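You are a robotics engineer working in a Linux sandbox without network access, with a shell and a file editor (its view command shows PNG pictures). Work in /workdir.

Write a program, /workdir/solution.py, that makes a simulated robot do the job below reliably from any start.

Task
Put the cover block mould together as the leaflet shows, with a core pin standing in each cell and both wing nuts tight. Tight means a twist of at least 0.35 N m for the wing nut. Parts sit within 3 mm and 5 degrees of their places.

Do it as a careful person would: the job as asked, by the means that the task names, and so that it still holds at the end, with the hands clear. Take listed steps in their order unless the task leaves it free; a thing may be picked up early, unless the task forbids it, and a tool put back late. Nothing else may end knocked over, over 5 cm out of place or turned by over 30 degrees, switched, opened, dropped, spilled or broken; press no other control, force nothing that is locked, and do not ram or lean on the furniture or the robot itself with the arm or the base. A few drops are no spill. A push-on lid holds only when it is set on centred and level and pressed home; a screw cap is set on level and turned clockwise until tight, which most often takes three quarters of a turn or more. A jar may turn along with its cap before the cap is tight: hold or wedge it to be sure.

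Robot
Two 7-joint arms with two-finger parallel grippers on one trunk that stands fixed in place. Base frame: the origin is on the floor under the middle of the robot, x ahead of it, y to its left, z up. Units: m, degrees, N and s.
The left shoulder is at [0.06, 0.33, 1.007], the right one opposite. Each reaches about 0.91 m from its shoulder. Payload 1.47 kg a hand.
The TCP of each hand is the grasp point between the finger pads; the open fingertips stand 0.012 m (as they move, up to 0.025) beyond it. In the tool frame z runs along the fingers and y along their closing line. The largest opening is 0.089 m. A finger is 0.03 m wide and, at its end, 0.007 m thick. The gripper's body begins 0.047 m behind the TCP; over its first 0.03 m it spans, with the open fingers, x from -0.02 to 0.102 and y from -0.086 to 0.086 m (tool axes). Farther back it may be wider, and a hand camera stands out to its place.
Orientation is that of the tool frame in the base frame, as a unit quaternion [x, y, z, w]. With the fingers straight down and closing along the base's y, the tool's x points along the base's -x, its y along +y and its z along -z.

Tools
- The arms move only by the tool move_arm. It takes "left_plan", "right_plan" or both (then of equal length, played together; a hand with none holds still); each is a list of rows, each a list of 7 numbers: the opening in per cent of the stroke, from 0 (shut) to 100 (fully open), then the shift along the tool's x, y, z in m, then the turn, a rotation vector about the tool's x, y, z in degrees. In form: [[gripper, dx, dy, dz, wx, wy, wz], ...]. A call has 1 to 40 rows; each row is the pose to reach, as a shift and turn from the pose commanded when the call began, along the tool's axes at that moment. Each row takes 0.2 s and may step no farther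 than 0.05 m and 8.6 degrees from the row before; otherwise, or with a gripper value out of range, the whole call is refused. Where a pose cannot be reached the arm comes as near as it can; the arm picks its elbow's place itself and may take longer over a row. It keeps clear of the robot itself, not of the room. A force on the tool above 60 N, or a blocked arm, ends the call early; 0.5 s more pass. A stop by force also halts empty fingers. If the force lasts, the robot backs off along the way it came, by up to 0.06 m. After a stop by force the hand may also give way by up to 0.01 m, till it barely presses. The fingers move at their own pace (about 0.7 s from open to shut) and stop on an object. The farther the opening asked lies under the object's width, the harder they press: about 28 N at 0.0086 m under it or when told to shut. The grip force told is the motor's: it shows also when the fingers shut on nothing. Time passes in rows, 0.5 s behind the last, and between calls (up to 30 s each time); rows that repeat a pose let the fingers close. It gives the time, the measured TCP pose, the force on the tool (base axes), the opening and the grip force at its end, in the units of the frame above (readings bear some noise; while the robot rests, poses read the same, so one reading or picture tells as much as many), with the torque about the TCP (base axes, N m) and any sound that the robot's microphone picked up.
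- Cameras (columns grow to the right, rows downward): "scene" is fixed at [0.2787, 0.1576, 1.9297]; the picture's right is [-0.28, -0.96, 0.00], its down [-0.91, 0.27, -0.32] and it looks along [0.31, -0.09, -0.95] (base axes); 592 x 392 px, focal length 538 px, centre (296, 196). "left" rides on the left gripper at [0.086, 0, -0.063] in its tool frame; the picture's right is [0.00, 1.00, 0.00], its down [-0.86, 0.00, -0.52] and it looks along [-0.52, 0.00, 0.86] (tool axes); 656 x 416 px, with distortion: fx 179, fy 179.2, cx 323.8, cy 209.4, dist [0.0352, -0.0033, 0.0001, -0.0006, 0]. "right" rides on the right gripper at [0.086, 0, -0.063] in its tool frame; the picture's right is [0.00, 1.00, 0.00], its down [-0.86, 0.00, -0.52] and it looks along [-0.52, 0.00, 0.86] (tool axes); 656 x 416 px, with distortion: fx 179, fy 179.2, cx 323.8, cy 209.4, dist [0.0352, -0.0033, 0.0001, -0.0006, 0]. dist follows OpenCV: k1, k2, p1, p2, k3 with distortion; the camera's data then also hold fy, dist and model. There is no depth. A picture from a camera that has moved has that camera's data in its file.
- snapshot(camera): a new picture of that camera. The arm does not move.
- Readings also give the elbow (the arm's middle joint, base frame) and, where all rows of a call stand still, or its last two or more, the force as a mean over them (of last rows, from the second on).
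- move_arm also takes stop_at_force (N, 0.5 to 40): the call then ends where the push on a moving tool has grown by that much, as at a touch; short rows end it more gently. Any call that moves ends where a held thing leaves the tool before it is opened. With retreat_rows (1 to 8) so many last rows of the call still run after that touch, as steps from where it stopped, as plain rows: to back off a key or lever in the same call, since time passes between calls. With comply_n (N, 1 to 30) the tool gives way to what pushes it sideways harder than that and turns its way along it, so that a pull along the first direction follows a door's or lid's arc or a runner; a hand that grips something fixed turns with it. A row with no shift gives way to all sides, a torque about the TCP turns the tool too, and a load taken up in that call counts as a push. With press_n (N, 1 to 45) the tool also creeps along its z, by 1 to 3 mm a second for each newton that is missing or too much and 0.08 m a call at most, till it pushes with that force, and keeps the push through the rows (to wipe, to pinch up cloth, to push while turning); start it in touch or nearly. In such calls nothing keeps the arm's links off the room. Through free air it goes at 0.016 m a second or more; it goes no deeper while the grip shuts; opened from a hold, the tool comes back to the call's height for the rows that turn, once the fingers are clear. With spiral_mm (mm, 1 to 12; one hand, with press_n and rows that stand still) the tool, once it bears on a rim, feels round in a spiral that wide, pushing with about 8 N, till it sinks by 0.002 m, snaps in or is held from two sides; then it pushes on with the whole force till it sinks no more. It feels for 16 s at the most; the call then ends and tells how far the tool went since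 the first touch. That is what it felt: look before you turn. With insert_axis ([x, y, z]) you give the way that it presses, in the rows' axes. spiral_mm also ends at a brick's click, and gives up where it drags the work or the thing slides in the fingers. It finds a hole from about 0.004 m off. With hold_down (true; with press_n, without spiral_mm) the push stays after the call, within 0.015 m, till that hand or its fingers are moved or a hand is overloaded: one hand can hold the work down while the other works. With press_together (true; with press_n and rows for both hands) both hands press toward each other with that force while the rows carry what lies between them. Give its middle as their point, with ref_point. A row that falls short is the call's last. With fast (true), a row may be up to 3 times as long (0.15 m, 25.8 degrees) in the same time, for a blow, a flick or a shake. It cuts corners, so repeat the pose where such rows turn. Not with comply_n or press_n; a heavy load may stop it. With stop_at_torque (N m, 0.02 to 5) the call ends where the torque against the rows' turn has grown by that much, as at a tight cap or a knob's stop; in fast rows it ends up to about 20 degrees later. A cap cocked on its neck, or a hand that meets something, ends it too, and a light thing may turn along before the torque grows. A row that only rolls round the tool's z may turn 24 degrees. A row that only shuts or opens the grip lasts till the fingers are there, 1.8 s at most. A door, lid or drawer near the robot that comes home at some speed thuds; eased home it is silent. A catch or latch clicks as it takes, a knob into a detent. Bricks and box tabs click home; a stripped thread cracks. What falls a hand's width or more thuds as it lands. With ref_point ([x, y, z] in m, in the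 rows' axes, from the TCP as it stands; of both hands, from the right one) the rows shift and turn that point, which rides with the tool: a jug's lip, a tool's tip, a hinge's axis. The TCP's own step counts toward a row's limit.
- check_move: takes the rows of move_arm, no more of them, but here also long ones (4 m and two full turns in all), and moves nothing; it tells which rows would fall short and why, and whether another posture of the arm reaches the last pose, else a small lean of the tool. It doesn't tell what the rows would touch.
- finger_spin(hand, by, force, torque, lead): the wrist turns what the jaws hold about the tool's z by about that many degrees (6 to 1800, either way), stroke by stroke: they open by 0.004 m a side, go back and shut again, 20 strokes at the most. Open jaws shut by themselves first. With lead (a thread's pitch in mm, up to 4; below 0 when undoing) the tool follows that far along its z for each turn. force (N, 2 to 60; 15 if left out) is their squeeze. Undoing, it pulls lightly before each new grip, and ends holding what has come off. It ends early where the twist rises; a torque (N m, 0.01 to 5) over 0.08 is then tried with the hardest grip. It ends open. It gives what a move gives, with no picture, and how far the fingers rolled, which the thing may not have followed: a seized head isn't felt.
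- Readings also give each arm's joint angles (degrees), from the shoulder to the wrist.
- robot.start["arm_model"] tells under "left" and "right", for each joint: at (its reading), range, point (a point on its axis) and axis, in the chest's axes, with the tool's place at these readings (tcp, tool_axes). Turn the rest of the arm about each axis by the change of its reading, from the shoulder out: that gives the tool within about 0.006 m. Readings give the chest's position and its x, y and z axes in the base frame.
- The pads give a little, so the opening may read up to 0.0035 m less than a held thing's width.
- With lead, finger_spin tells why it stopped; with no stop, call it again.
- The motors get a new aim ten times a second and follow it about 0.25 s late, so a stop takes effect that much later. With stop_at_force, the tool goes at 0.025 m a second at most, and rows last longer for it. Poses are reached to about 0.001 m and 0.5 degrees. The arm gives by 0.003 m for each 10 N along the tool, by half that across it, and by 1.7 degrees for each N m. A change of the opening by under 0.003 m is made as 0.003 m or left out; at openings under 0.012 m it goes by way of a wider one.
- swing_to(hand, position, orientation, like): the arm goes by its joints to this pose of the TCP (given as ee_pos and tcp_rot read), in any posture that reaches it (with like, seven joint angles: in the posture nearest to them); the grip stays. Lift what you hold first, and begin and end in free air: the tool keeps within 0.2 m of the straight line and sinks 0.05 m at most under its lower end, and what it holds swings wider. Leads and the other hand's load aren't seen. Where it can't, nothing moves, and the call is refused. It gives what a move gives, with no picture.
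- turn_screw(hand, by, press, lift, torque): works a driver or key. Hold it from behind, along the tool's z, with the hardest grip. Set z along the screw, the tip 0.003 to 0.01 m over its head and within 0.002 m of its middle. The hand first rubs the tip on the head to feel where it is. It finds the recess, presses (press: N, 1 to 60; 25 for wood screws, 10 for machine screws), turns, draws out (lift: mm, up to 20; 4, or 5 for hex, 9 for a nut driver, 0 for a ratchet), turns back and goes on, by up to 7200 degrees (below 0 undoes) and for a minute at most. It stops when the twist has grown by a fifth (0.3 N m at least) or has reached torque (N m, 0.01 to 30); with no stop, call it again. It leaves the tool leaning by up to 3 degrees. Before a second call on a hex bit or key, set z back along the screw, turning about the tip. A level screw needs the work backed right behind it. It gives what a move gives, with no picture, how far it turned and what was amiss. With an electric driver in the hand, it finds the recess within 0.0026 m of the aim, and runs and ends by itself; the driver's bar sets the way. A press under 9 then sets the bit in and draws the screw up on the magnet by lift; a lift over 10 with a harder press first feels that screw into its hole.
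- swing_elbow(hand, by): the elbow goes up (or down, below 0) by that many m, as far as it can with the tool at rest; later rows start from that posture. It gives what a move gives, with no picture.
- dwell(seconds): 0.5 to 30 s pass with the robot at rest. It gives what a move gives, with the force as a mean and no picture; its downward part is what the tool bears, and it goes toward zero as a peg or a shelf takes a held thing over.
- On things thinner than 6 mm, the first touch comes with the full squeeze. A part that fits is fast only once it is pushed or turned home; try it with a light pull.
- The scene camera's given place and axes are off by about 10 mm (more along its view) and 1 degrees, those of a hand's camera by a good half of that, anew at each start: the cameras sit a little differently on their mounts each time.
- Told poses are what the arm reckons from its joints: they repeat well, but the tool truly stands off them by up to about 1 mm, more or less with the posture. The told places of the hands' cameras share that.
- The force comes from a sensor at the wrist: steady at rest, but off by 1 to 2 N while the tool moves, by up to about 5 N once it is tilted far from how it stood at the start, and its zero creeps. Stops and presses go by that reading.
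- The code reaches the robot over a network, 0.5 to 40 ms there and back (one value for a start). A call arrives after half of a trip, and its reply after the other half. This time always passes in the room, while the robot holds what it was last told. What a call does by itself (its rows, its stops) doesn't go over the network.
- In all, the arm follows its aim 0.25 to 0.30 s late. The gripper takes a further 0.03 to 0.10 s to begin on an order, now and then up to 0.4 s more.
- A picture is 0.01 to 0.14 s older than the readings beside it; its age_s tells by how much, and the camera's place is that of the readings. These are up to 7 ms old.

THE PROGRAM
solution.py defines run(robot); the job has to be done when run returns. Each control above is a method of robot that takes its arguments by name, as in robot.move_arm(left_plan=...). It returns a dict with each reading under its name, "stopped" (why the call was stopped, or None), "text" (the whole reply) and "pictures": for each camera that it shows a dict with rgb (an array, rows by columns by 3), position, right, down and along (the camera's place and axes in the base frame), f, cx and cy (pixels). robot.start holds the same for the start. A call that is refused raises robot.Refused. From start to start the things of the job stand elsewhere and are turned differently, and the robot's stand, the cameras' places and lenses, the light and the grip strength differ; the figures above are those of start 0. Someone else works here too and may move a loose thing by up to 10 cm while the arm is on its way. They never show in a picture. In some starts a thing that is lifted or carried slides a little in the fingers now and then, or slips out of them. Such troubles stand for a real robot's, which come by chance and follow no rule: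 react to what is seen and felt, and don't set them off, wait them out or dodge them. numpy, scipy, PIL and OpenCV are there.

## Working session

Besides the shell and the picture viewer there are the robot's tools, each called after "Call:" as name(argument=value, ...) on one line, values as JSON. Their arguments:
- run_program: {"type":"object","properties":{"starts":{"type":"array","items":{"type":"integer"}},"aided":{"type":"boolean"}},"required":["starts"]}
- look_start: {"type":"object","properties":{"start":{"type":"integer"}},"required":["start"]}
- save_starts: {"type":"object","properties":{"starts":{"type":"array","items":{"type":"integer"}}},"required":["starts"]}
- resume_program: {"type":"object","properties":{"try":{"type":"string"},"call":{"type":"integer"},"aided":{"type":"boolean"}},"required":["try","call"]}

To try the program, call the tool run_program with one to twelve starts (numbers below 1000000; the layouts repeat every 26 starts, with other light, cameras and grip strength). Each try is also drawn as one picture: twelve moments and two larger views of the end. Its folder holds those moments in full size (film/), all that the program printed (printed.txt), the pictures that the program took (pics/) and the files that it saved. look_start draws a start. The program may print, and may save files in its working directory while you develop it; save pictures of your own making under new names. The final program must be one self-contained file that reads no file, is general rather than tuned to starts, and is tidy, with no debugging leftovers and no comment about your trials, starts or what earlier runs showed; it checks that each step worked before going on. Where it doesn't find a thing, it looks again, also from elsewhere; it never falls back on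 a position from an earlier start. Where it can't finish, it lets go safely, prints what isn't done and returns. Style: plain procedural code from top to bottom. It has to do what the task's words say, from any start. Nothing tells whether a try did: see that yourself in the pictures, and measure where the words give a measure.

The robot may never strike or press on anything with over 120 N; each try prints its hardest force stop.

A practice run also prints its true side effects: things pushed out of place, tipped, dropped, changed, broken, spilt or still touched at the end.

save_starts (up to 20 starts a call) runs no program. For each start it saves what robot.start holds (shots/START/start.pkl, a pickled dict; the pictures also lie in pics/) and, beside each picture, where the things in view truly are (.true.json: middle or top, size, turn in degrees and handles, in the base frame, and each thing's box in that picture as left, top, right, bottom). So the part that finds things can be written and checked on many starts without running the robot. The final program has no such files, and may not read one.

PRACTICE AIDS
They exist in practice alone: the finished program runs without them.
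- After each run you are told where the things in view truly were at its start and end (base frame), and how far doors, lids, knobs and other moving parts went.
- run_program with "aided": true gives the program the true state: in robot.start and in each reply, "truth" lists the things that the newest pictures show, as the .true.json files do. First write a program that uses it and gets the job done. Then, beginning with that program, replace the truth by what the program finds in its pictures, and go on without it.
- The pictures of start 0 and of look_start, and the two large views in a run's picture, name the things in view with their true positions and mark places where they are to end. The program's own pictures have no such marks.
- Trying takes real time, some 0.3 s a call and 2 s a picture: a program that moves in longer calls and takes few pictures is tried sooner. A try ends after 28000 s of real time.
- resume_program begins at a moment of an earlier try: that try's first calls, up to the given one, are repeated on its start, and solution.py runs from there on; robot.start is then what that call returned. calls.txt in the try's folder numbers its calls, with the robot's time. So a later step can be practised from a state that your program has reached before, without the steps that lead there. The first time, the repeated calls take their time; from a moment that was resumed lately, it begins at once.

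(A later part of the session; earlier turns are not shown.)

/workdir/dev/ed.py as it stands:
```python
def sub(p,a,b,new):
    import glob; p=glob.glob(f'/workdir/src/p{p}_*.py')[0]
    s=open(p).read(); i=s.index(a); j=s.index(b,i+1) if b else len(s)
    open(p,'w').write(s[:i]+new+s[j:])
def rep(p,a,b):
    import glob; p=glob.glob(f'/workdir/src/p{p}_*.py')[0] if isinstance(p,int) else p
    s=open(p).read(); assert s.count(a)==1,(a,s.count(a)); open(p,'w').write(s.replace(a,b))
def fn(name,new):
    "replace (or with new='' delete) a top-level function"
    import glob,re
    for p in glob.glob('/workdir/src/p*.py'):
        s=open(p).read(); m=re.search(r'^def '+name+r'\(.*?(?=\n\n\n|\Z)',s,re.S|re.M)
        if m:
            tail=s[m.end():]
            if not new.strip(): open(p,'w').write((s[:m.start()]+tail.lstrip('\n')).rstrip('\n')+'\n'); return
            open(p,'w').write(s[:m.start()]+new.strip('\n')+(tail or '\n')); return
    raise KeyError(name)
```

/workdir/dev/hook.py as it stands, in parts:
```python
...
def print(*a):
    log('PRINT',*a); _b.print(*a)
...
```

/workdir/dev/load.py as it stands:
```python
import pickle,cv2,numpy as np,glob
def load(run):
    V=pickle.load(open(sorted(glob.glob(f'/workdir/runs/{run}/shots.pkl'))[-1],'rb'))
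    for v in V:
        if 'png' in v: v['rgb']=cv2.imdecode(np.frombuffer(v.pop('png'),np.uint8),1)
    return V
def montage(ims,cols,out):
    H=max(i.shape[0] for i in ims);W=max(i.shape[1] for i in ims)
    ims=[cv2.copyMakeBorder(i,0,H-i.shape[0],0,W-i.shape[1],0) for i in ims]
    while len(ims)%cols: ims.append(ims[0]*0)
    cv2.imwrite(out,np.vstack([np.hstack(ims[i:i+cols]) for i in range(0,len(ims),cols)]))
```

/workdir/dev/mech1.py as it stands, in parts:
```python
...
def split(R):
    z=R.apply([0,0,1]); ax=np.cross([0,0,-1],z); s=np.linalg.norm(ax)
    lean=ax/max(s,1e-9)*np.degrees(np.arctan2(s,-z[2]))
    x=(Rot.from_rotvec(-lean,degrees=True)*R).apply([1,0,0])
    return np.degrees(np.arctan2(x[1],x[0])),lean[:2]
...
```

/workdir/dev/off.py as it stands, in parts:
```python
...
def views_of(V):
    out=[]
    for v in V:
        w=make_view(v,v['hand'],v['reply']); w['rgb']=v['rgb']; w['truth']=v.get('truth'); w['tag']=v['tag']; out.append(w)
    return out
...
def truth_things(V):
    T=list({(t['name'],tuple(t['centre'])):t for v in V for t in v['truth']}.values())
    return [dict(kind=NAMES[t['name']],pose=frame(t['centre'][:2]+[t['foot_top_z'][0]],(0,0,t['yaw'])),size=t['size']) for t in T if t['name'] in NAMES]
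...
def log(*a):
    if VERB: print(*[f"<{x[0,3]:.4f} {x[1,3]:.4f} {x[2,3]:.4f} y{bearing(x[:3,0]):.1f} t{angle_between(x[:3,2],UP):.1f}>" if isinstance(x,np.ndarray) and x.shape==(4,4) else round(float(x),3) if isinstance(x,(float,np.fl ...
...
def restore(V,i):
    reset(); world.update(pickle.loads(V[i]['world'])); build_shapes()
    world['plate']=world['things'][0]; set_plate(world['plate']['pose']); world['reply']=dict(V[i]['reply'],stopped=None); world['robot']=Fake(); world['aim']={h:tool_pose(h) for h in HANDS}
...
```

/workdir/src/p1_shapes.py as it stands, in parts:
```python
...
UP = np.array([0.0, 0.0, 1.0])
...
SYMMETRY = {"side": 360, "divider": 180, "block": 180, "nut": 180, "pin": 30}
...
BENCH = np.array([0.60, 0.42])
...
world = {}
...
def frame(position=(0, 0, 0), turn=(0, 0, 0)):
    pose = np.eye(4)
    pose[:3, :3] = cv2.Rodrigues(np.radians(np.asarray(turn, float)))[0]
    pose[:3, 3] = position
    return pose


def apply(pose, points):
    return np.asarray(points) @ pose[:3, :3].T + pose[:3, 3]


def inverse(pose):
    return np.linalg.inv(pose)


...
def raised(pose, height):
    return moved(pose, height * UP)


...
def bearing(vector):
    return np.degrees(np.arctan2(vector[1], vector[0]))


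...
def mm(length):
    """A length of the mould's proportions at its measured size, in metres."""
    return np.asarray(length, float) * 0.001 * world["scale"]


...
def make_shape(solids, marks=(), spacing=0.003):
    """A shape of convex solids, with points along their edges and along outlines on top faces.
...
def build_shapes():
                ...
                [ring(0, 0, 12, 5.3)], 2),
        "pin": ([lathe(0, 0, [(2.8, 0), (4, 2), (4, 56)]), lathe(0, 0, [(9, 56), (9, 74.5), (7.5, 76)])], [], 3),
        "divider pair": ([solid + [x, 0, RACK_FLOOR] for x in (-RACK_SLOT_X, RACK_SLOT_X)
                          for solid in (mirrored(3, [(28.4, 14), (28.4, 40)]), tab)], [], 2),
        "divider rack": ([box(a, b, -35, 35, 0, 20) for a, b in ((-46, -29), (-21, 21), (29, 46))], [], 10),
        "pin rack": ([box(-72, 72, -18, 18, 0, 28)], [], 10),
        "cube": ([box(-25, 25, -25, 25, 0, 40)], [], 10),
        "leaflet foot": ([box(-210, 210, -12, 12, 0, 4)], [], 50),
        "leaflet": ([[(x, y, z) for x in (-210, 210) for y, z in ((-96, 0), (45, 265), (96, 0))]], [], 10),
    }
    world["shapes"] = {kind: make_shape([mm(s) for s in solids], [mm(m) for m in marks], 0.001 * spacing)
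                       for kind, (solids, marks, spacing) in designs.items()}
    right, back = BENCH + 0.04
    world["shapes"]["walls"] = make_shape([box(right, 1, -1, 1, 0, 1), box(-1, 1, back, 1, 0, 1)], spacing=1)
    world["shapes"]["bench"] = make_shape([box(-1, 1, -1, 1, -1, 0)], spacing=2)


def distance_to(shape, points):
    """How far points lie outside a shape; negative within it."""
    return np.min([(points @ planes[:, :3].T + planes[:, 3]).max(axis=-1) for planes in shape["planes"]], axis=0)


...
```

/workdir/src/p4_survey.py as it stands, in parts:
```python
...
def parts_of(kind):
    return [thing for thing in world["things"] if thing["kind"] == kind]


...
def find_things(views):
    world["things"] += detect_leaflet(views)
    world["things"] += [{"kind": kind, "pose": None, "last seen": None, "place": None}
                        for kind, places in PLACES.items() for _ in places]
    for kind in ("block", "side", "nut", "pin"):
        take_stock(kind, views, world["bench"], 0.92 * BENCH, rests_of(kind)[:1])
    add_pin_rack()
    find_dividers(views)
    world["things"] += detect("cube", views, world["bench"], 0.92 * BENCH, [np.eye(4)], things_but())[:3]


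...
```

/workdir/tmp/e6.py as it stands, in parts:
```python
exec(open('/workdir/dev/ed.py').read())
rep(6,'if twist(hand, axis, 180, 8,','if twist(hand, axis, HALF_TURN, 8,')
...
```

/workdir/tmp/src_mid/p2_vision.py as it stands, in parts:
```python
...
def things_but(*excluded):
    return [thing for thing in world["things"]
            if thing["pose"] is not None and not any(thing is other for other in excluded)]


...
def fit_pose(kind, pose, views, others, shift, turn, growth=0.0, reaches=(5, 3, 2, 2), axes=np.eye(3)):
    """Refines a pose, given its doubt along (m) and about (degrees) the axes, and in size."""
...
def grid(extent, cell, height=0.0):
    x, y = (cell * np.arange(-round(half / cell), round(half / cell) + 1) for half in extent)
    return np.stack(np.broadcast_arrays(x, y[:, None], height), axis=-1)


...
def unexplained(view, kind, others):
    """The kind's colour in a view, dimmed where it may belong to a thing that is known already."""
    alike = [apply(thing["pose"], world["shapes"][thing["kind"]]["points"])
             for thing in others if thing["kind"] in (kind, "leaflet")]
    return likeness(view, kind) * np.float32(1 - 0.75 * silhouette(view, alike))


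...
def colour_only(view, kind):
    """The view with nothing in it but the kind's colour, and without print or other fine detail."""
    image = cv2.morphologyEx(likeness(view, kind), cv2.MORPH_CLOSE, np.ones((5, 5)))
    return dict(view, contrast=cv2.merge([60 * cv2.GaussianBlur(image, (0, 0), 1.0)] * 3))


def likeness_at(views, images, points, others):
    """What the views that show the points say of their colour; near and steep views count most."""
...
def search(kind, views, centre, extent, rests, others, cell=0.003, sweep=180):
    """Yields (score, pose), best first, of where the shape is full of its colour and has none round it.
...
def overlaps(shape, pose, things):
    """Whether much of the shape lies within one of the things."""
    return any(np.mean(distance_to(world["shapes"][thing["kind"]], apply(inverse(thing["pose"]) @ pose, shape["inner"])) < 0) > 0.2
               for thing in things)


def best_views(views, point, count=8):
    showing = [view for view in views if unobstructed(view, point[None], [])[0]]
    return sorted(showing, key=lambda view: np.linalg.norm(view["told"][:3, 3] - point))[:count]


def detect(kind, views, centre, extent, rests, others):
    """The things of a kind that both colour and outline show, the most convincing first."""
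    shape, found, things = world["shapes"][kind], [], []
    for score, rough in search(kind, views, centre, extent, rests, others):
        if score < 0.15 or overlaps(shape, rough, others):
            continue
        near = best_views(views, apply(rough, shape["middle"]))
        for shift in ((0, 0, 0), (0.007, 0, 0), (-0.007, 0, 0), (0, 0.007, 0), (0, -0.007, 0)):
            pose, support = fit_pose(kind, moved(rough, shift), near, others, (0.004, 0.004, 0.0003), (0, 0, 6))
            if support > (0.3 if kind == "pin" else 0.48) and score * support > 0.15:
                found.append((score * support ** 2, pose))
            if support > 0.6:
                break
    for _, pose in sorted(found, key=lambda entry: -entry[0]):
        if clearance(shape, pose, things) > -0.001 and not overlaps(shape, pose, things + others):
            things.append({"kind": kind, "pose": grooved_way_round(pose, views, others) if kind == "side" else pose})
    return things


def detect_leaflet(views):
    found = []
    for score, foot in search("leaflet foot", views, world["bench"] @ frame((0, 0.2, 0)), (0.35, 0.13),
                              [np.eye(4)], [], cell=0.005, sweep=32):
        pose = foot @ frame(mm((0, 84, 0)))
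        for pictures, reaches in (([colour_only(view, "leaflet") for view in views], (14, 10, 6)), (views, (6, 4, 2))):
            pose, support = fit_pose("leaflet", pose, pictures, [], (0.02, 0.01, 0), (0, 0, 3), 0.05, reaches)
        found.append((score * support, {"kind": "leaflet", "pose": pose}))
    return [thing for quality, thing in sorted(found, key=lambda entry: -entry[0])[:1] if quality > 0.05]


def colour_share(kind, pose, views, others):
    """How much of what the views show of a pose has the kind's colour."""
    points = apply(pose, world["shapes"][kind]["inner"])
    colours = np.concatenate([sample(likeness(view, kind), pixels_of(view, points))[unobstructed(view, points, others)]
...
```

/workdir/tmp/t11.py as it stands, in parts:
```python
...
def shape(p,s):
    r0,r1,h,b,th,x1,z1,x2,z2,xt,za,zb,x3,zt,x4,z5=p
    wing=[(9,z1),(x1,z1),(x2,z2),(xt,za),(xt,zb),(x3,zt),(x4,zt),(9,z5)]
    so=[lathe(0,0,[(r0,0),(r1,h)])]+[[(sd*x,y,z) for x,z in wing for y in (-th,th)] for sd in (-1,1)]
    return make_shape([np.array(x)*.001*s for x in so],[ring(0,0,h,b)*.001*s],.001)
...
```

```bash
cd /workdir && cat > dev/sv.py <<'EOF'
# sv.py RUNS : reruns find_things on recorded surveys and compares with the truth
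exec(open('/workdir/dev/off.py').read())
def prep(run):
    V=load(run); sv=[i for i,v in enumerate(V) if 'survey' in v['tag'] and v['hand']!='scene']
    restore(V,sv[-1]+1); world['things']=[world['plate']]; world['held']=None
    return V,views_of([V[i] for i in sv[-22:]]),truth_things(V[:sv[-1]+1])
def compare(T):
    out=[]
    for kind in ('leaflet','side','divider','block','nut','pin','cube'):
        F=[t for t in parts_of(kind) if t['pose'] is not None]; G=[t for t in T if t['kind']==kind]
        if len(F)!=len(G): out.append(f'{kind} {len(F)}/{len(G)}')
        for f in F:
            if not G: continue
            g=min(G,key=lambda g:np.linalg.norm((g['pose']-f['pose'])[:2,3])); d=np.linalg.norm((g['pose']-f['pose'])[:2,3])*1000
            s={'leaflet':360,'cube':90,'pin':1}.get(kind) or SYMMETRY[kind]
            a=(bearing(f['pose'][:3,0])-bearing(g['pose'][:3,0])+s/2)%s-s/2
            if d>(8 if kind in('leaflet','cube') else 3.5) or abs(a)>(4 if kind!='cube' else 50): out.append(f'{kind} {d:.0f}mm {a:.0f}d')
    return out
if __name__=='__main__':
    VERB=False
    for run in sys.argv[1:]:
        V,W,T=prep(run.split('/')[-1]); t=time.time(); find_things(W); print(run,round(time.time()-t),'s',compare(T),flush=True)
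EOF
cat > tmp/t31.py <<'EOF'
__name__='x'; exec(open('/workdir/dev/sv.py').read())
for run in sys.argv[1:]:
  V,views,T=prep(run); L=[t for t in T if t['kind']=='leaflet'][0]; log(run,L['pose'])
  for score, foot in search("leaflet foot", views, world["bench"] @ frame((0, 0.2, 0)), (0.35, 0.13),[np.eye(4)], [], cell=0.005, sweep=32):
    for back in (84,114,144):
        pose = foot @ frame(mm((0, back, 0))); o=[score,back,pose]
        for pictures, reaches in (([colour_only(view, "leaflet") for view in views], (14, 10, 6)), (views, (6, 4, 2))):
            pose, support = fit_pose("leaflet", pose, pictures, [], (0.02, 0.01, 0), (0, 0, 3), 0.05, reaches); o+=[pose,support]
        log(*o)
EOF
python3 tmp/t31.py 024_start6 017_start6 024_start14
```

```text
024_start6 <0.9490 0.2080 0.7410 y-89.0 t0.0>
0.212 84 <0.8911 0.2923 0.7397 y-84.8 t0.0> <0.8896 0.2944 0.7397 y-85.9 t0.0> 0.362 <0.8902 0.2946 0.7397 y-86.1 t0.0> 0.411
0.212 114 <0.9214 0.2951 0.7397 y-84.8 t0.0> <0.9222 0.2963 0.7397 y-81.0 t0.0> 0.111 <0.9249 0.2969 0.7397 y-79.8 t0.0> 0.18
0.212 144 <0.9517 0.2978 0.7397 y-84.8 t0.0> <0.9527 0.2954 0.7397 y-89.0 t0.0> 0.222 <0.9541 0.2950 0.7397 y-89.2 t0.0> 0.346
0.211 84 <0.8848 0.3522 0.7397 y-84.8 t0.0> <0.8818 0.3566 0.7397 y-86.0 t0.0> 0.397 <0.8823 0.3572 0.7397 y-86.2 t0.0> 0.441
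0.211 114 <0.9151 0.3549 0.7397 y-84.8 t0.0> <0.9072 0.3539 0.7397 y-86.5 t0.0> 0.084 <0.9073 0.3540 0.7397 y-86.1 t0.0> 0.152
0.211 144 <0.9454 0.3577 0.7397 y-84.8 t0.0> <0.9510 0.3556 0.7397 y-87.7 t0.0> 0.17 <0.9526 0.3564 0.7397 y-88.5 t0.0> 0.275
0.209 84 <0.8976 0.2174 0.7397 y-84.8 t0.0> <0.8924 0.2086 0.7397 y-85.8 t0.0> 0.426 <0.8924 0.2072 0.7397 y-86.1 t0.0> 0.462
0.209 114 <0.9279 0.2202 0.7397 y-84.8 t0.0> <0.9351 0.2075 0.7397 y-82.7 t0.0> 0.185 <0.9402 0.2054 0.7397 y-84.5 t0.0> 0.294
0.209 144 <0.9582 0.2229 0.7397 y-84.8 t0.0> <0.9543 0.2079 0.7397 y-89.3 t0.0> 0.416 <0.9550 0.2070 0.7397 y-89.2 t0.0> 0.488
0.186 84 <1.0152 -0.1362 0.7397 y-88.8 t0.0> <1.0077 -0.1289 0.7397 y-92.5 t0.0> 0.134 <1.0087 -0.1291 0.7397 y-92.0 t0.0> 0.258
0.186 114 <1.0456 -0.1355 0.7397 y-88.8 t0.0> <1.0260 -0.1293 0.7397 y-95.5 t0.0> 0.111 <1.0262 -0.1288 0.7397 y-95.7 t0.0> 0.293
0.186 144 <1.0760 -0.1349 0.7397 y-88.8 t0.0> <1.0843 -0.1341 0.7397 y-84.1 t0.0> 0.121 <1.0806 -0.1315 0.7397 y-84.4 t0.0> 0.258
0.183 84 <0.9677 0.2120 0.7397 y-92.8 t0.0> <0.9543 0.2079 0.7397 y-89.4 t0.0> 0.417 <0.9550 0.2069 0.7397 y-89.2 t0.0> 0.485
0.183 114 <0.9981 0.2105 0.7397 y-92.8 t0.0> <0.9826 0.2067 0.7397 y-98.3 t0.0> 0.13 <0.9791 0.2066 0.7397 y-97.0 t0.0> 0.322
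0.183 144 <1.0285 0.2090 0.7397 y-92.8 t0.0> <1.0353 0.2075 0.7397 y-90.1 t0.0> 0.137 <1.0347 0.2059 0.7397 y-89.7 t0.0> 0.246
0.177 84 <0.9643 0.1369 0.7397 y-92.8 t0.0> <0.9556 0.1336 0.7397 y-89.5 t0.0> 0.317 <0.9566 0.1346 0.7397 y-89.3 t0.0> 0.367
0.177 114 <0.9947 0.1354 0.7397 y-92.8 t0.0> <0.9915 0.1347 0.7397 y-95.8 t0.0> 0.086 <0.9886 0.1336 0.7397 y-96.6 t0.0> 0.221
0.177 144 <1.0251 0.1339 0.7397 y-92.8 t0.0> <1.0321 0.1343 0.7397 y-92.5 t0.0> 0.147 <1.0333 0.1341 0.7397 y-92.7 t0.0> 0.207
0.173 84 <0.9918 -0.0639 0.7397 y-76.8 t0.0> <0.9921 -0.0610 0.7397 y-76.1 t0.0> 0.136 <0.9951 -0.0583 0.7397 y-75.5 t0.0> 0.284
0.173 114 <1.0214 -0.0570 0.7397 y-76.8 t0.0> <0.9975 -0.0551 0.7397 y-74.8 t0.0> 0.137 <0.9962 -0.0537 0.7397 y-75.1 t0.0> 0.288
0.173 144 <1.0511 -0.0500 0.7397 y-76.8 t0.0> <1.0545 -0.0464 0.7397 y-78.2 t0.0> 0.083 <1.0551 -0.0483 0.7397 y-78.8 t0.0> 0.23
0.173 84 <0.9209 0.2197 0.7397 y-76.8 t0.0> <0.9168 0.2105 0.7397 y-77.0 t0.0> 0.162 <0.9176 0.2112 0.7397 y-76.8 t0.0> 0.303
0.173 114 <0.9505 0.2266 0.7397 y-76.8 t0.0> <0.9457 0.2084 0.7397 y-85.7 t0.0> 0.26 <0.9489 0.2058 0.7397 y-87.2 t0.0> 0.358
0.173 144 <0.9802 0.2336 0.7397 y-76.8 t0.0> <0.9847 0.2211 0.7397 y-77.3 t0.0> 0.132 <0.9844 0.2200 0.7397 y-78.3 t0.0> 0.279
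0.166 84 <0.9305 0.1706 0.7397 y-72.8 t0.0> <0.9243 0.1695 0.7397 y-74.9 t0.0> 0.123 <0.9262 0.1701 0.7397 y-74.6 t0.0> 0.24
0.166 114 <0.9596 0.1796 0.7397 y-72.8 t0.0> <0.9487 0.1851 0.7397 y-73.5 t0.0> 0.09 <0.9467 0.1869 0.7397 y-74.1 t0.0> 0.224
0.166 144 <0.9886 0.1886 0.7397 y-72.8 t0.0> <0.9844 0.1967 0.7397 y-71.2 t0.0> 0.121 <0.9824 0.1981 0.7397 y-71.3 t0.0> 0.238
0.119 84 <0.9582 -0.0423 0.7397 y-88.8 t0.0> <0.9595 -0.0394 0.7397 y-88.1 t0.0> 0.225 <0.9605 -0.0394 0.7397 y-88.4 t0.0> 0.284
0.119 114 <0.9886 -0.0417 0.7397 y-88.8 t0.0> <0.9732 -0.0397 0.7397 y-83.2 t0.0> 0.163 <0.9729 -0.0413 0.7397 y-83.8 t0.0> 0.298
0.119 144 <1.0191 -0.0411 0.7397 y-88.8 t0.0> <1.0137 -0.0359 0.7397 y-94.7 t0.0> 0.131 <1.0131 -0.0343 0.7397 y-94.7 t0.0> 0.239
0.09 84 <1.0072 0.2396 0.7397 y-108.8 t0.0> <1.0047 0.2375 0.7397 y-108.8 t0.0> 0.108 <1.0010 0.2359 0.7397 y-107.3 t0.0> 0.275
0.09 114 <1.0360 0.2298 0.7397 y-108.8 t0.0> <1.0262 0.2296 0.7397 y-110.8 t0.0> 0.116 <1.0272 0.2300 0.7397 y-111.5 t0.0> 0.259
0.09 144 <1.0648 0.2200 0.7397 y-108.8 t0.0> <1.0538 0.2149 0.7397 y-104.0 t0.0> 0.105 <1.0519 0.2147 0.7397 y-103.1 t0.0> 0.229
017_start6 <0.9490 0.2080 0.7410 y-89.0 t0.0>
0.211 84 <0.8909 0.2923 0.7406 y-84.8 t0.0> <0.8900 0.2917 0.7406 y-85.9 t0.0> 0.298 <0.8905 0.2930 0.7406 y-86.2 t0.0> 0.389
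0.211 114 <0.9211 0.2950 0.7406 y-84.8 t0.0> <0.9209 0.2938 0.7406 y-80.6 t0.0> 0.127 <0.9234 0.2949 0.7406 y-79.7 t0.0> 0.194
0.211 144 <0.9514 0.2978 0.7406 y-84.8 t0.0> <0.9519 0.2951 0.7406 y-88.9 t0.0> 0.238 <0.9530 0.2934 0.7406 y-88.9 t0.0> 0.335
0.209 84 <0.8847 0.3522 0.7406 y-84.8 t0.0> <0.8819 0.3569 0.7406 y-86.0 t0.0> 0.327 <0.8824 0.3578 0.7406 y-86.1 t0.0> 0.419
0.209 114 <0.9149 0.3549 0.7406 y-84.8 t0.0> <0.9073 0.3533 0.7406 y-86.5 t0.0> 0.08 <0.9084 0.3533 0.7406 y-86.1 t0.0> 0.19
0.209 144 <0.9452 0.3576 0.7406 y-84.8 t0.0> <0.9503 0.3604 0.7406 y-88.1 t0.0> 0.175 <0.9518 0.3620 0.7406 y-88.8 t0.0> 0.297
0.207 84 <0.8974 0.2174 0.7406 y-84.8 t0.0> <0.8926 0.2091 0.7406 y-85.7 t0.0> 0.365 <0.8924 0.2078 0.7406 y-86.1 t0.0> 0.439
0.207 114 <0.9277 0.2201 0.7406 y-84.8 t0.0> <0.9329 0.2074 0.7406 y-82.1 t0.0> 0.177 <0.9382 0.2057 0.7406 y-83.7 t0.0> 0.265
0.207 144 <0.9579 0.2229 0.7406 y-84.8 t0.0> <0.9533 0.2078 0.7406 y-89.2 t0.0> 0.411 <0.9541 0.2070 0.7406 y-89.2 t0.0> 0.525
0.194 84 <1.0147 -0.1362 0.7406 y-88.8 t0.0> <1.0062 -0.1304 0.7406 y-92.9 t0.0> 0.127 <1.0066 -0.1306 0.7406 y-92.5 t0.0> 0.262
0.194 114 <1.0451 -0.1356 0.7406 y-88.8 t0.0> <1.0239 -0.1299 0.7406 y-96.3 t0.0> 0.109 <1.0253 -0.1294 0.7406 y-95.8 t0.0> 0.292
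0.194 144 <1.0755 -0.1350 0.7406 y-88.8 t0.0> <1.0839 -0.1316 0.7406 y-84.9 t0.0> 0.111 <1.0801 -0.1275 0.7406 y-84.3 t0.0> 0.259
0.176 84 <0.9675 0.2119 0.7406 y-92.8 t0.0> <0.9534 0.2077 0.7406 y-89.2 t0.0> 0.413 <0.9541 0.2070 0.7406 y-89.2 t0.0> 0.524
0.176 114 <0.9979 0.2104 0.7406 y-92.8 t0.0> <0.9800 0.2066 0.7406 y-97.5 t0.0> 0.135 <0.9751 0.2056 0.7406 y-95.8 t0.0> 0.329
0.176 144 <1.0282 0.2089 0.7406 y-92.8 t0.0> <1.0348 0.2071 0.7406 y-90.0 t0.0> 0.141 <1.0347 0.2052 0.7406 y-89.4 t0.0> 0.258
0.173 84 <0.9914 -0.0640 0.7406 y-76.8 t0.0> <0.9929 -0.0603 0.7406 y-75.1 t0.0> 0.152 <0.9963 -0.0587 0.7406 y-74.1 t0.0> 0.293
0.173 114 <1.0210 -0.0571 0.7406 y-76.8 t0.0> <0.9971 -0.0544 0.7406 y-75.0 t0.0> 0.101 <0.9958 -0.0529 0.7406 y-74.9 t0.0> 0.291
0.173 144 <1.0506 -0.0501 0.7406 y-76.8 t0.0> <1.0565 -0.0453 0.7406 y-77.5 t0.0> 0.101 <1.0564 -0.0455 0.7406 y-78.0 t0.0> 0.225
0.169 84 <0.9640 0.1369 0.7406 y-92.8 t0.0> <0.9551 0.1343 0.7406 y-89.5 t0.0> 0.296 <0.9558 0.1347 0.7406 y-89.3 t0.0> 0.394
0.169 114 <0.9944 0.1354 0.7406 y-92.8 t0.0> <0.9890 0.1340 0.7406 y-96.8 t0.0> 0.086 <0.9857 0.1338 0.7406 y-97.0 t0.0> 0.261
0.169 144 <1.0247 0.1338 0.7406 y-92.8 t0.0> <1.0322 0.1342 0.7406 y-92.5 t0.0> 0.135 <1.0340 0.1343 0.7406 y-92.9 t0.0> 0.25
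0.169 84 <0.9207 0.2196 0.7406 y-76.8 t0.0> <0.9165 0.2101 0.7406 y-77.1 t0.0> 0.15 <0.9179 0.2102 0.7406 y-76.7 t0.0> 0.285
0.169 114 <0.9503 0.2266 0.7406 y-76.8 t0.0> <0.9459 0.2082 0.7406 y-86.0 t0.0> 0.238 <0.9488 0.2056 0.7406 y-87.3 t0.0> 0.376
0.169 144 <0.9799 0.2335 0.7406 y-76.8 t0.0> <0.9843 0.2210 0.7406 y-76.9 t0.0> 0.134 <0.9847 0.2202 0.7406 y-77.9 t0.0> 0.264
0.161 84 <0.9302 0.1706 0.7406 y-72.8 t0.0> <0.9244 0.1681 0.7406 y-74.6 t0.0> 0.11 <0.9259 0.1680 0.7406 y-74.6 t0.0> 0.261
0.161 114 <0.9593 0.1796 0.7406 y-72.8 t0.0> <0.9491 0.1855 0.7406 y-74.3 t0.0> 0.1 <0.9469 0.1867 0.7406 y-75.2 t0.0> 0.227
0.161 144 <0.9883 0.1885 0.7406 y-72.8 t0.0> <0.9834 0.1958 0.7406 y-71.5 t0.0> 0.125 <0.9819 0.1962 0.7406 y-71.4 t0.0> 0.241
0.116 84 <0.9574 -0.0224 0.7406 y-88.8 t0.0> <0.9593 -0.0120 0.7406 y-87.5 t0.0> 0.231 <0.9589 -0.0058 0.7406 y-88.5 t0.0> 0.367
0.116 114 <0.9878 -0.0217 0.7406 y-88.8 t0.0> <0.9692 -0.0152 0.7406 y-84.2 t0.0> 0.161 <0.9691 -0.0132 0.7406 y-84.3 t0.0> 0.272
0.116 144 <1.0182 -0.0211 0.7406 y-88.8 t0.0> <1.0158 -0.0260 0.7406 y-93.1 t0.0> 0.131 <1.0157 -0.0264 0.7406 y-92.2 t0.0> 0.215
0.089 84 <1.0070 0.2396 0.7406 y-108.8 t0.0> <1.0040 0.2376 0.7406 y-109.0 t0.0> 0.11 <1.0005 0.2370 0.7406 y-107.7 t0.0> 0.289
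0.089 114 <1.0358 0.2298 0.7406 y-108.8 t0.0> <1.0245 0.2284 0.7406 y-111.1 t0.0> 0.114 <1.0265 0.2289 0.7406 y-111.8 t0.0> 0.259
0.089 144 <1.0646 0.2199 0.7406 y-108.8 t0.0> <1.0548 0.2124 0.7406 y-104.4 t0.0> 0.108 <1.0540 0.2103 0.7406 y-103.5 t0.0> 0.241
024_start14 <0.9500 0.0340 0.7320 y-88.0 t0.0>
0.371 84 <0.9613 0.0297 0.7311 y-88.6 t0.0> <0.9554 0.0322 0.7311 y-88.3 t0.0> 0.507 <0.9534 0.0358 0.7311 y-88.4 t0.0> 0.654
0.371 114 <0.9919 0.0304 0.7311 y-88.6 t0.0> <0.9559 0.0311 0.7311 y-88.3 t0.0> 0.508 <0.9534 0.0358 0.7311 y-88.4 t0.0> 0.657
0.371 144 <1.0226 0.0312 0.7311 y-88.6 t0.0> <1.0238 0.0228 0.7311 y-88.0 t0.0> 0.096 <1.0215 0.0225 0.7311 y-88.0 t0.0> 0.309
0.221 84 <0.9592 0.2103 0.7311 y-88.6 t0.0> <0.9567 0.2077 0.7311 y-88.4 t0.0> 0.285 <0.9578 0.2096 0.7311 y-88.7 t0.0> 0.336
0.221 114 <0.9898 0.2110 0.7311 y-88.6 t0.0> <0.9587 0.2065 0.7311 y-88.5 t0.0> 0.279 <0.9604 0.2065 0.7311 y-88.7 t0.0> 0.34
0.221 144 <1.0204 0.2118 0.7311 y-88.6 t0.0> <1.0257 0.2096 0.7311 y-88.8 t0.0> 0.041 <1.0252 0.2099 0.7311 y-88.4 t0.0> 0.268
0.112 84 <1.0289 -0.2047 0.7311 y-64.6 t0.0> <1.0298 -0.2026 0.7311 y-63.0 t0.0> 0.09 <1.0308 -0.2027 0.7311 y-62.4 t0.0> 0.237
0.112 114 <1.0565 -0.1915 0.7311 y-64.6 t0.0> <1.0493 -0.1933 0.7311 y-61.8 t0.0> 0.07 <1.0488 -0.1934 0.7311 y-61.5 t0.0> 0.233
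0.112 144 <1.0842 -0.1783 0.7311 y-64.6 t0.0> <1.0864 -0.1874 0.7311 y-66.9 t0.0> 0.07 <1.0838 -0.1872 0.7311 y-67.7 t0.0> 0.255
0.109 84 <1.0699 -0.2664 0.7311 y-88.6 t0.0> <1.0530 -0.2647 0.7311 y-91.6 t0.0> 0.102 <1.0513 -0.2651 0.7311 y-92.4 t0.0> 0.263
0.109 114 <1.1005 -0.2656 0.7311 y-88.6 t0.0> <1.1022 -0.2699 0.7311 y-88.8 t0.0> 0.085 <1.1043 -0.2704 0.7311 y-88.4 t0.0> 0.189
0.109 144 <1.1311 -0.2648 0.7311 y-88.6 t0.0> <1.1406 -0.2684 0.7311 y-87.7 t0.0> 0.086 <1.1414 -0.2680 0.7311 y-86.9 t0.0> 0.217
0.096 84 <0.9903 -0.2218 0.7311 y-80.6 t0.0> <1.0098 -0.2275 0.7311 y-73.7 t0.0> 0.121 <1.0108 -0.2279 0.7311 y-73.9 t0.0> 0.233
0.096 114 <1.0205 -0.2167 0.7311 y-80.6 t0.0> <1.0101 -0.2220 0.7311 y-74.4 t0.0> 0.117 <1.0108 -0.2231 0.7311 y-74.1 t0.0> 0.242
0.096 144 <1.0507 -0.2117 0.7311 y-80.6 t0.0> <1.0475 -0.2103 0.7311 y-85.8 t0.0> 0.102 <1.0459 -0.2094 0.7311 y-86.1 t0.0> 0.276
0.094 84 <0.9691 -0.2107 0.7311 y-88.6 t0.0> <0.9676 -0.2137 0.7311 y-88.5 t0.0> 0.176 <0.9692 -0.2153 0.7311 y-88.4 t0.0> 0.268
0.094 114 <0.9998 -0.2099 0.7311 y-88.6 t0.0> <1.0061 -0.2225 0.7311 y-75.4 t0.0> 0.086 <1.0086 -0.2237 0.7311 y-74.5 t0.0> 0.238
0.094 144 <1.0304 -0.2091 0.7311 y-88.6 t0.0> <1.0490 -0.2154 0.7311 y-88.6 t0.0> 0.089 <1.0494 -0.2172 0.7311 y-88.6 t0.0> 0.241
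```

```bash
cd /workdir && cat > tmp/t31.py <<'EOF'
__name__='x'; exec(open('/workdir/dev/sv.py').read())
for run in sys.argv[1:]:
  V,views,T=prep(run); L=[t for t in T if t['kind']=='leaflet'][0]; log(run,L['pose'])
  world['shapes']['sheet']=make_shape([mm([(x, y+t, z) for x in (-210, 210) for y, z in ((-96, 0), (45, 265)) for t in (0,1)])],[],0.01)
  R=[]; C=[colour_only(view, "leaflet") for view in views]
  for score, foot in search("leaflet foot", views, world["bench"] @ frame((0, 0.2, 0)), (0.35, 0.13),[np.eye(4)], [], cell=0.005, sweep=32):
    for back in (84,135):
        pose = foot @ frame(mm((0, back, 0))); o=[score,back]
        for pictures, reaches in ((C, (14, 10, 6)), (views, (6, 4, 2))):
            pose, support = fit_pose("leaflet", pose, pictures, [], (0.02, 0.01, 0), (0, 0, 3), 0.05, reaches)
        p2,s2=fit_pose("sheet", pose, views, [], (0.005, 0.005, 0), (0, 0, 1), 0.01, (3,2))
        R.append(o+[pose,support,p2,s2])
  for o in sorted(R,key=lambda o:-o[-1])[:5]: log(*o)
EOF
python3 tmp/t31.py 024_start6 017_start6 024_start14
```

```text
024_start6 <0.9490 0.2080 0.7410 y-89.0 t0.0>
0.209 135 <0.9540 0.2072 0.7397 y-88.8 t0.0> 0.481 <0.9547 0.2071 0.7397 y-89.1 t0.0> 0.548
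0.183 84 <0.9550 0.2069 0.7397 y-89.2 t0.0> 0.485 <0.9548 0.2071 0.7397 y-89.2 t0.0> 0.548
0.209 84 <0.8924 0.2072 0.7397 y-86.1 t0.0> 0.462 <0.8925 0.2075 0.7397 y-86.1 t0.0> 0.472
0.211 84 <0.8823 0.3572 0.7397 y-86.2 t0.0> 0.441 <0.8823 0.3570 0.7397 y-86.1 t0.0> 0.452
0.212 84 <0.8902 0.2946 0.7397 y-86.1 t0.0> 0.411 <0.8902 0.2939 0.7397 y-86.2 t0.0> 0.419
017_start6 <0.9490 0.2080 0.7410 y-89.0 t0.0>
0.207 135 <0.9539 0.2070 0.7406 y-89.1 t0.0> 0.524 <0.9540 0.2069 0.7406 y-89.2 t0.0> 0.581
0.176 84 <0.9541 0.2070 0.7406 y-89.2 t0.0> 0.524 <0.9540 0.2069 0.7406 y-89.2 t0.0> 0.58
0.207 84 <0.8924 0.2078 0.7406 y-86.1 t0.0> 0.439 <0.8925 0.2076 0.7406 y-86.1 t0.0> 0.447
0.116 84 <0.9589 -0.0058 0.7406 y-88.5 t0.0> 0.367 <0.9590 -0.0042 0.7406 y-88.4 t0.0> 0.435
0.209 84 <0.8824 0.3578 0.7406 y-86.1 t0.0> 0.419 <0.8824 0.3576 0.7406 y-86.1 t0.0> 0.423
024_start14 <0.9500 0.0340 0.7320 y-88.0 t0.0>
0.371 84 <0.9534 0.0358 0.7311 y-88.4 t0.0> 0.654 <0.9532 0.0357 0.7311 y-88.4 t0.0> 0.722
0.221 84 <0.9578 0.2096 0.7311 y-88.7 t0.0> 0.336 <0.9580 0.2107 0.7311 y-88.7 t0.0> 0.359
0.096 135 <1.0458 -0.2216 0.7311 y-85.6 t0.0> 0.271 <1.0458 -0.2222 0.7311 y-85.6 t0.0> 0.292
0.094 84 <0.9692 -0.2153 0.7311 y-88.4 t0.0> 0.268 <0.9702 -0.2145 0.7311 y-88.0 t0.0> 0.288
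0.109 84 <1.0513 -0.2651 0.7311 y-92.4 t0.0> 0.263 <1.0501 -0.2654 0.7311 y-92.9 t0.0> 0.286
```

```bash
cd /workdir && sed -i 's|p2,s2=fit_pose("sheet", pose, views, \[\], (0.005, 0.005, 0), (0, 0, 1), 0.01, (3,2))|low=[{"kind": "bench", "pose": raised(world["bench"], 0.01)}]; p2=fit_pose("leaflet", pose, views, low, (0,0,0),(0,0,0), reaches=(2,))[1]; s2=fit_pose("sheet", pose, views, low, (0,0,0),(0,0,0), reaches=(2,))[1]|' tmp/t31.py && python3 tmp/t31.py 024_start6 017_start6 024_start14
```

```text
024_start6 <0.9490 0.2080 0.7410 y-89.0 t0.0>
0.209 135 <0.9540 0.2072 0.7397 y-88.8 t0.0> 0.481 0.484 0.617
0.183 84 <0.9550 0.2069 0.7397 y-89.2 t0.0> 0.485 0.413 0.569
0.173 135 <0.9740 0.2150 0.7397 y-78.8 t0.0> 0.275 0.294 0.312
0.119 135 <1.0104 -0.0394 0.7397 y-90.2 t0.0> 0.229 0.153 0.265
0.173 84 <0.9176 0.2112 0.7397 y-76.8 t0.0> 0.303 0.242 0.261
017_start6 <0.9490 0.2080 0.7410 y-89.0 t0.0>
0.207 135 <0.9539 0.2070 0.7406 y-89.1 t0.0> 0.524 0.509 0.648
0.176 84 <0.9541 0.2070 0.7406 y-89.2 t0.0> 0.524 0.501 0.646
0.116 84 <0.9589 -0.0058 0.7406 y-88.5 t0.0> 0.367 0.389 0.466
0.169 135 <0.9742 0.2158 0.7406 y-79.4 t0.0> 0.25 0.255 0.308
0.169 135 <1.0242 0.1398 0.7406 y-92.9 t0.0> 0.25 0.286 0.274
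024_start14 <0.9500 0.0340 0.7320 y-88.0 t0.0>
0.371 84 <0.9534 0.0358 0.7311 y-88.4 t0.0> 0.654 0.57 0.696
0.371 135 <1.0137 0.0335 0.7311 y-88.2 t0.0> 0.253 0.346 0.333
0.112 84 <1.0308 -0.2027 0.7311 y-62.4 t0.0> 0.237 0.236 0.257
0.096 135 <1.0458 -0.2216 0.7311 y-85.6 t0.0> 0.271 0.225 0.255
0.109 84 <1.0513 -0.2651 0.7311 y-92.4 t0.0> 0.263 0.224 0.243
```

```bash
cd /workdir && cat > tmp/e7.py <<'EOF'
exec(open('/workdir/dev/ed.py').read())
rep(1,'''        "leaflet": ([[(x''','''        "leaflet sheet": ([[(x, y, z) for x in (-210, 210) for y, z in ((-96, 0), (45, 265), (-94, 0))]], [], 10),
        "leaflet": ([[(x''')
fn('detect_leaflet','''
def detect_leaflet(views):
    """The leaflet's stand, in a list. It is judged by its upper edges, as a side before it looks like its foot."""
    found, blurred = [], [colour_only(view, "leaflet") for view in views]
    low_things = [{"kind": "bench", "pose": raised(world["bench"], 0.01)}]
    feet = search("leaflet foot", views, world["bench"] @ frame((0, 0.2, 0)), (0.35, 0.13), [np.eye(4)], [], 0.005, 32)
    for (score, foot), behind in product(feet, (84, 135)):
        pose = foot @ frame(mm((0, behind, 0)))
        for pictures, reaches in ((blurred, (14, 10, 6)), (views, (6, 4, 2))):
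            pose = fit_pose("leaflet", pose, pictures, [], (0.02, 0.01, 0), (0, 0, 3), 0.05, reaches)[0]
        support = fit_pose("leaflet sheet", pose, views, low_things, (0, 0, 0), (0, 0, 0), reaches=[2])[1]
        found.append((score * support ** 2, {"kind": "leaflet", "pose": pose}))
    return [thing for quality, thing in sorted(found, key=lambda entry: -entry[0])[:1] if quality > 0.02]
''')
rep(2,'''            if support > (0.3 if kind == "pin" else 0.48) and score * support > 0.15:''','''            if support > (0.3 if kind == "pin" else 0.48) and score * support > 0.15 and over_bench(pose):''')
rep(2,'''def best_views(''','''def over_bench(pose):
    return (np.abs((inverse(world["bench"]) @ pose)[:2, 3]) < BENCH).all()


def best_views(''')
rep(2,'''    return any(np.mean(distance_to(world["shapes"][thing["kind"]], apply(inverse(thing["pose"]) @ pose, shape["inner"])) < 0) > 0.2
               for thing in things)''','''    points = apply(pose, shape["inner"])
    return any(np.mean(distance_to(world["shapes"][thing["kind"]], apply(inverse(thing["pose"]), points)) < 0) > 0.2
               for thing in things)''')
EOF
python3 tmp/e7.py; export OMP_NUM_THREADS=1; (python3 dev/sv.py 024_start6 017_start6 024_start14 014_start25 015_start1 016_start0 016_start2 016_start3 016_start4 > tmp/o0.txt 2>&1 &  python3 dev/sv.py 016_start5 017_start7 017_start8 017_start9 017_start10 017_start11 017_start12 017_start13 > tmp/o1.txt 2>&1; wait); cat tmp/o0.txt tmp/o1.txt
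```

```text
024_start6 24 s ['side 1/2', 'cube 2/3']
017_start6 23 s ['side 1/2', 'cube 2/3']
024_start14 19 s ['cube 2/3']
014_start25 24 s ['cube 1/3']
015_start1 24 s ['cube 1/3']
016_start0 23 s ['cube 0/3']
016_start2 21 s ['cube 0/3']
016_start3 21 s ['cube 2/3']
016_start4 21 s ['cube 1/3']
016_start5 19 s ['nut 1/2', 'cube 2/3']
017_start7 18 s []
017_start8 20 s []
017_start9 24 s ['cube 1/3']
017_start10 20 s ['cube 1/3']
017_start11 21 s ['cube 2/3']
017_start12 19 s ['cube 2/3']
017_start13 25 s ['block 1/2', 'cube 1/3']
```

```bash
cd /workdir && cat > tmp/t32.py <<'EOF'
__name__='x'; exec(open('/workdir/dev/sv.py').read())
run,kind=sys.argv[1:3]
V,views,T=prep(run); world['things']+=detect_leaflet(views); log(world['things'][-1]['pose'])
for t in T:
    if t['kind']==kind:
        p=t['pose'].copy(); p[2,3]=world['bench'][2,3]; near=best_views(views,apply(p,world['shapes'][kind]['middle']))
        log('truth',p,*fit_pose(kind,p,near,things_but(),(0.004, 0.004, 0.0003), (0, 0, 6)),len(near))
for score,rough in search(kind, views, world['bench'], .92*BENCH, [np.eye(4)], things_but()):
    near=best_views(views,apply(rough,world['shapes'][kind]['middle']))
    log(score,rough,overlaps(world['shapes'][kind],rough,things_but()),*fit_pose(kind,rough,near,things_but(),(0.004, 0.004, 0.0003), (0, 0, 6)))
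images=[unexplained(v,kind,things_but()) for v in views]
h=world['shapes'][kind]['half'][2]*2
L=[likeness_at(views,images,apply(world['bench'],grid(.92*BENCH,.003)+z*UP),parts_of('leaflet')) for z in (.3*h,.97*h)]
montage([cv2.resize(np.uint8(255*l[::-1]),None,fx=2,fy=2) for l in L],2,'tmp/a.png')
EOF
python3 tmp/t32.py 016_start5 nut; python3 tmp/t32.py 016_start0 cube;  python3 tmp/t32.py 024_start6 side
```

```text
<0.8909 0.2061 0.7410 y-80.5 t0.0>
truth <0.6310 0.2640 0.7410 y-151.0 t0.0> <0.6311 0.2651 0.7408 y-150.6 t0.0> 0.681 8
truth <0.5040 0.0800 0.7410 y108.0 t0.0> <0.5041 0.0793 0.7411 y105.0 t0.0> 0.537 8
0.611 <0.6315 0.2652 0.7410 y-144.3 t0.0> False <0.6311 0.2651 0.7408 y-150.4 t0.0> 0.683
0.559 <0.5054 0.0779 0.7410 y110.7 t0.0> False <0.5040 0.0794 0.7410 y110.8 t0.0> 0.475
<0.9372 0.0895 0.7375 y-82.5 t0.0>
truth <0.9630 -0.2510 0.7375 y-78.0 t0.0> <0.9660 -0.2513 0.7377 y-77.5 t0.0> 0.388 8
truth <0.9480 -0.3320 0.7375 y-100.0 t0.0> <0.9504 -0.3329 0.7377 y-101.2 t0.0> 0.487 7
truth <1.0370 -0.3060 0.7375 y-55.0 t0.0> <1.0414 -0.3064 0.7377 y-55.8 t0.0> 0.387 8
0.474 <0.5852 0.4158 0.7375 y94.0 t0.0> False <0.5865 0.4185 0.7375 y92.2 t0.0> 0.253
0.472 <0.9293 -0.3299 0.7375 y94.0 t0.0> False <0.9338 -0.3307 0.7376 y93.5 t0.0> 0.322
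0.469 <0.5562 0.2724 0.7375 y94.0 t0.0> False <0.5566 0.2725 0.7375 y93.8 t0.0> 0.117
0.46 <0.7614 0.4763 0.7375 y94.0 t0.0> False <0.7595 0.4755 0.7375 y88.7 t0.0> 0.214
0.429 <0.7395 0.2312 0.7375 y94.0 t0.0> False <0.7373 0.2290 0.7375 y93.9 t0.0> 0.106
0.376 <0.7319 0.4682 0.7375 y94.0 t0.0> False <0.7305 0.4705 0.7375 y90.4 t0.0> 0.161
0.364 <0.6791 0.4495 0.7375 y94.0 t0.0> False <0.6795 0.4518 0.7375 y92.3 t0.0> 0.267
0.358 <0.6205 0.4273 0.7375 y94.0 t0.0> False <0.6219 0.4301 0.7375 y89.8 t0.0> 0.1
0.341 <0.9745 -0.2455 0.7375 y94.0 t0.0> False <0.9675 -0.2506 0.7376 y101.5 t0.0> 0.459
0.326 <0.9450 -0.2536 0.7375 y-149.0 t0.0> False <0.9477 -0.2523 0.7375 y-149.6 t0.0> 0.302
0.325 <0.6205 0.2559 0.7375 y72.0 t0.0> False <0.6191 0.2523 0.7374 y72.8 t0.0> 0.099
0.324 <0.6451 0.2486 0.7375 y72.0 t0.0> False <0.6430 0.2432 0.7374 y73.1 t0.0> 0.212
0.3 <0.5868 0.0941 0.7375 y94.0 t0.0> True <0.5854 0.0932 0.7375 y94.2 t0.0> 0.112
0.296 <0.5910 0.0343 0.7375 y94.0 t0.0> True <0.5908 0.0359 0.7375 y95.1 t0.0> 0.066
0.279 <0.7462 0.6076 0.7375 y-84.0 t0.0> False <0.7478 0.6073 0.7374 y-83.4 t0.0> 0.234
<0.9540 0.2072 0.7397 y-88.8 t0.0>
truth <0.8020 0.2730 0.7397 y-86.0 t0.0> <0.8041 0.2738 0.7399 y-86.1 t0.0> 0.844 8
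truth <0.5290 0.4370 0.7397 y-153.0 t0.0> <0.5300 0.4380 0.7397 y-152.6 t0.0> 0.922 8
0.326 <0.7874 0.2752 0.7397 y91.2 t0.0> False <0.7886 0.2753 0.7398 y90.3 t0.0> 0.129
0.25 <0.5290 0.4379 0.7397 y-152.8 t0.0> False <0.5300 0.4380 0.7397 y-152.6 t0.0> 0.922
0.224 <0.9955 -0.2096 0.7397 y-172.8 t0.0> False <0.9972 -0.2073 0.7398 y-170.6 t0.0> 0.242
0.216 <0.5737 0.1627 0.7397 y-88.8 t0.0> True <0.5762 0.1630 0.7396 y-88.9 t0.0> 0.184
0.212 <0.5721 0.2407 0.7397 y-88.8 t0.0> True <0.5740 0.2406 0.7395 y-89.0 t0.0> 0.148
0.191 <1.0012 -0.1945 0.7397 y179.2 t0.0> False <1.0017 -0.1951 0.7396 y179.2 t0.0> 0.273
0.186 <0.9858 -0.1768 0.7397 y11.2 t0.0> False <0.9892 -0.1760 0.7398 y12.5 t0.0> 0.238
0.173 <0.9562 -0.1924 0.7397 y23.2 t0.0> False <0.9541 -0.1934 0.7397 y22.6 t0.0> 0.223
0.151 <0.3803 -0.3514 0.7397 y91.2 t0.0> False <0.3774 -0.3482 0.7397 y89.7 t0.0> 0.099
0.133 <0.9914 -0.1557 0.7397 y155.2 t0.0> False <0.9893 -0.1557 0.7396 y154.8 t0.0> 0.23
0.128 <0.9187 -0.1212 0.7397 y71.2 t0.0> False <0.9195 -0.1200 0.7399 y70.4 t0.0> 0.205
0.127 <0.9050 -0.1845 0.7397 y-120.8 t0.0> False <0.9061 -0.1863 0.7399 y-122.0 t0.0> 0.214
0.127 <0.9253 -0.1510 0.7397 y59.2 t0.0> False <0.9233 -0.1556 0.7399 y60.3 t0.0> 0.223
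0.125 <0.9009 -0.1335 0.7397 y91.2 t0.0> False <0.9022 -0.1342 0.7398 y92.4 t0.0> 0.215
0.116 <0.7563 0.7607 0.7397 y91.2 t0.0> False <0.7556 0.7611 0.7397 y89.9 t0.0> 0.161
```

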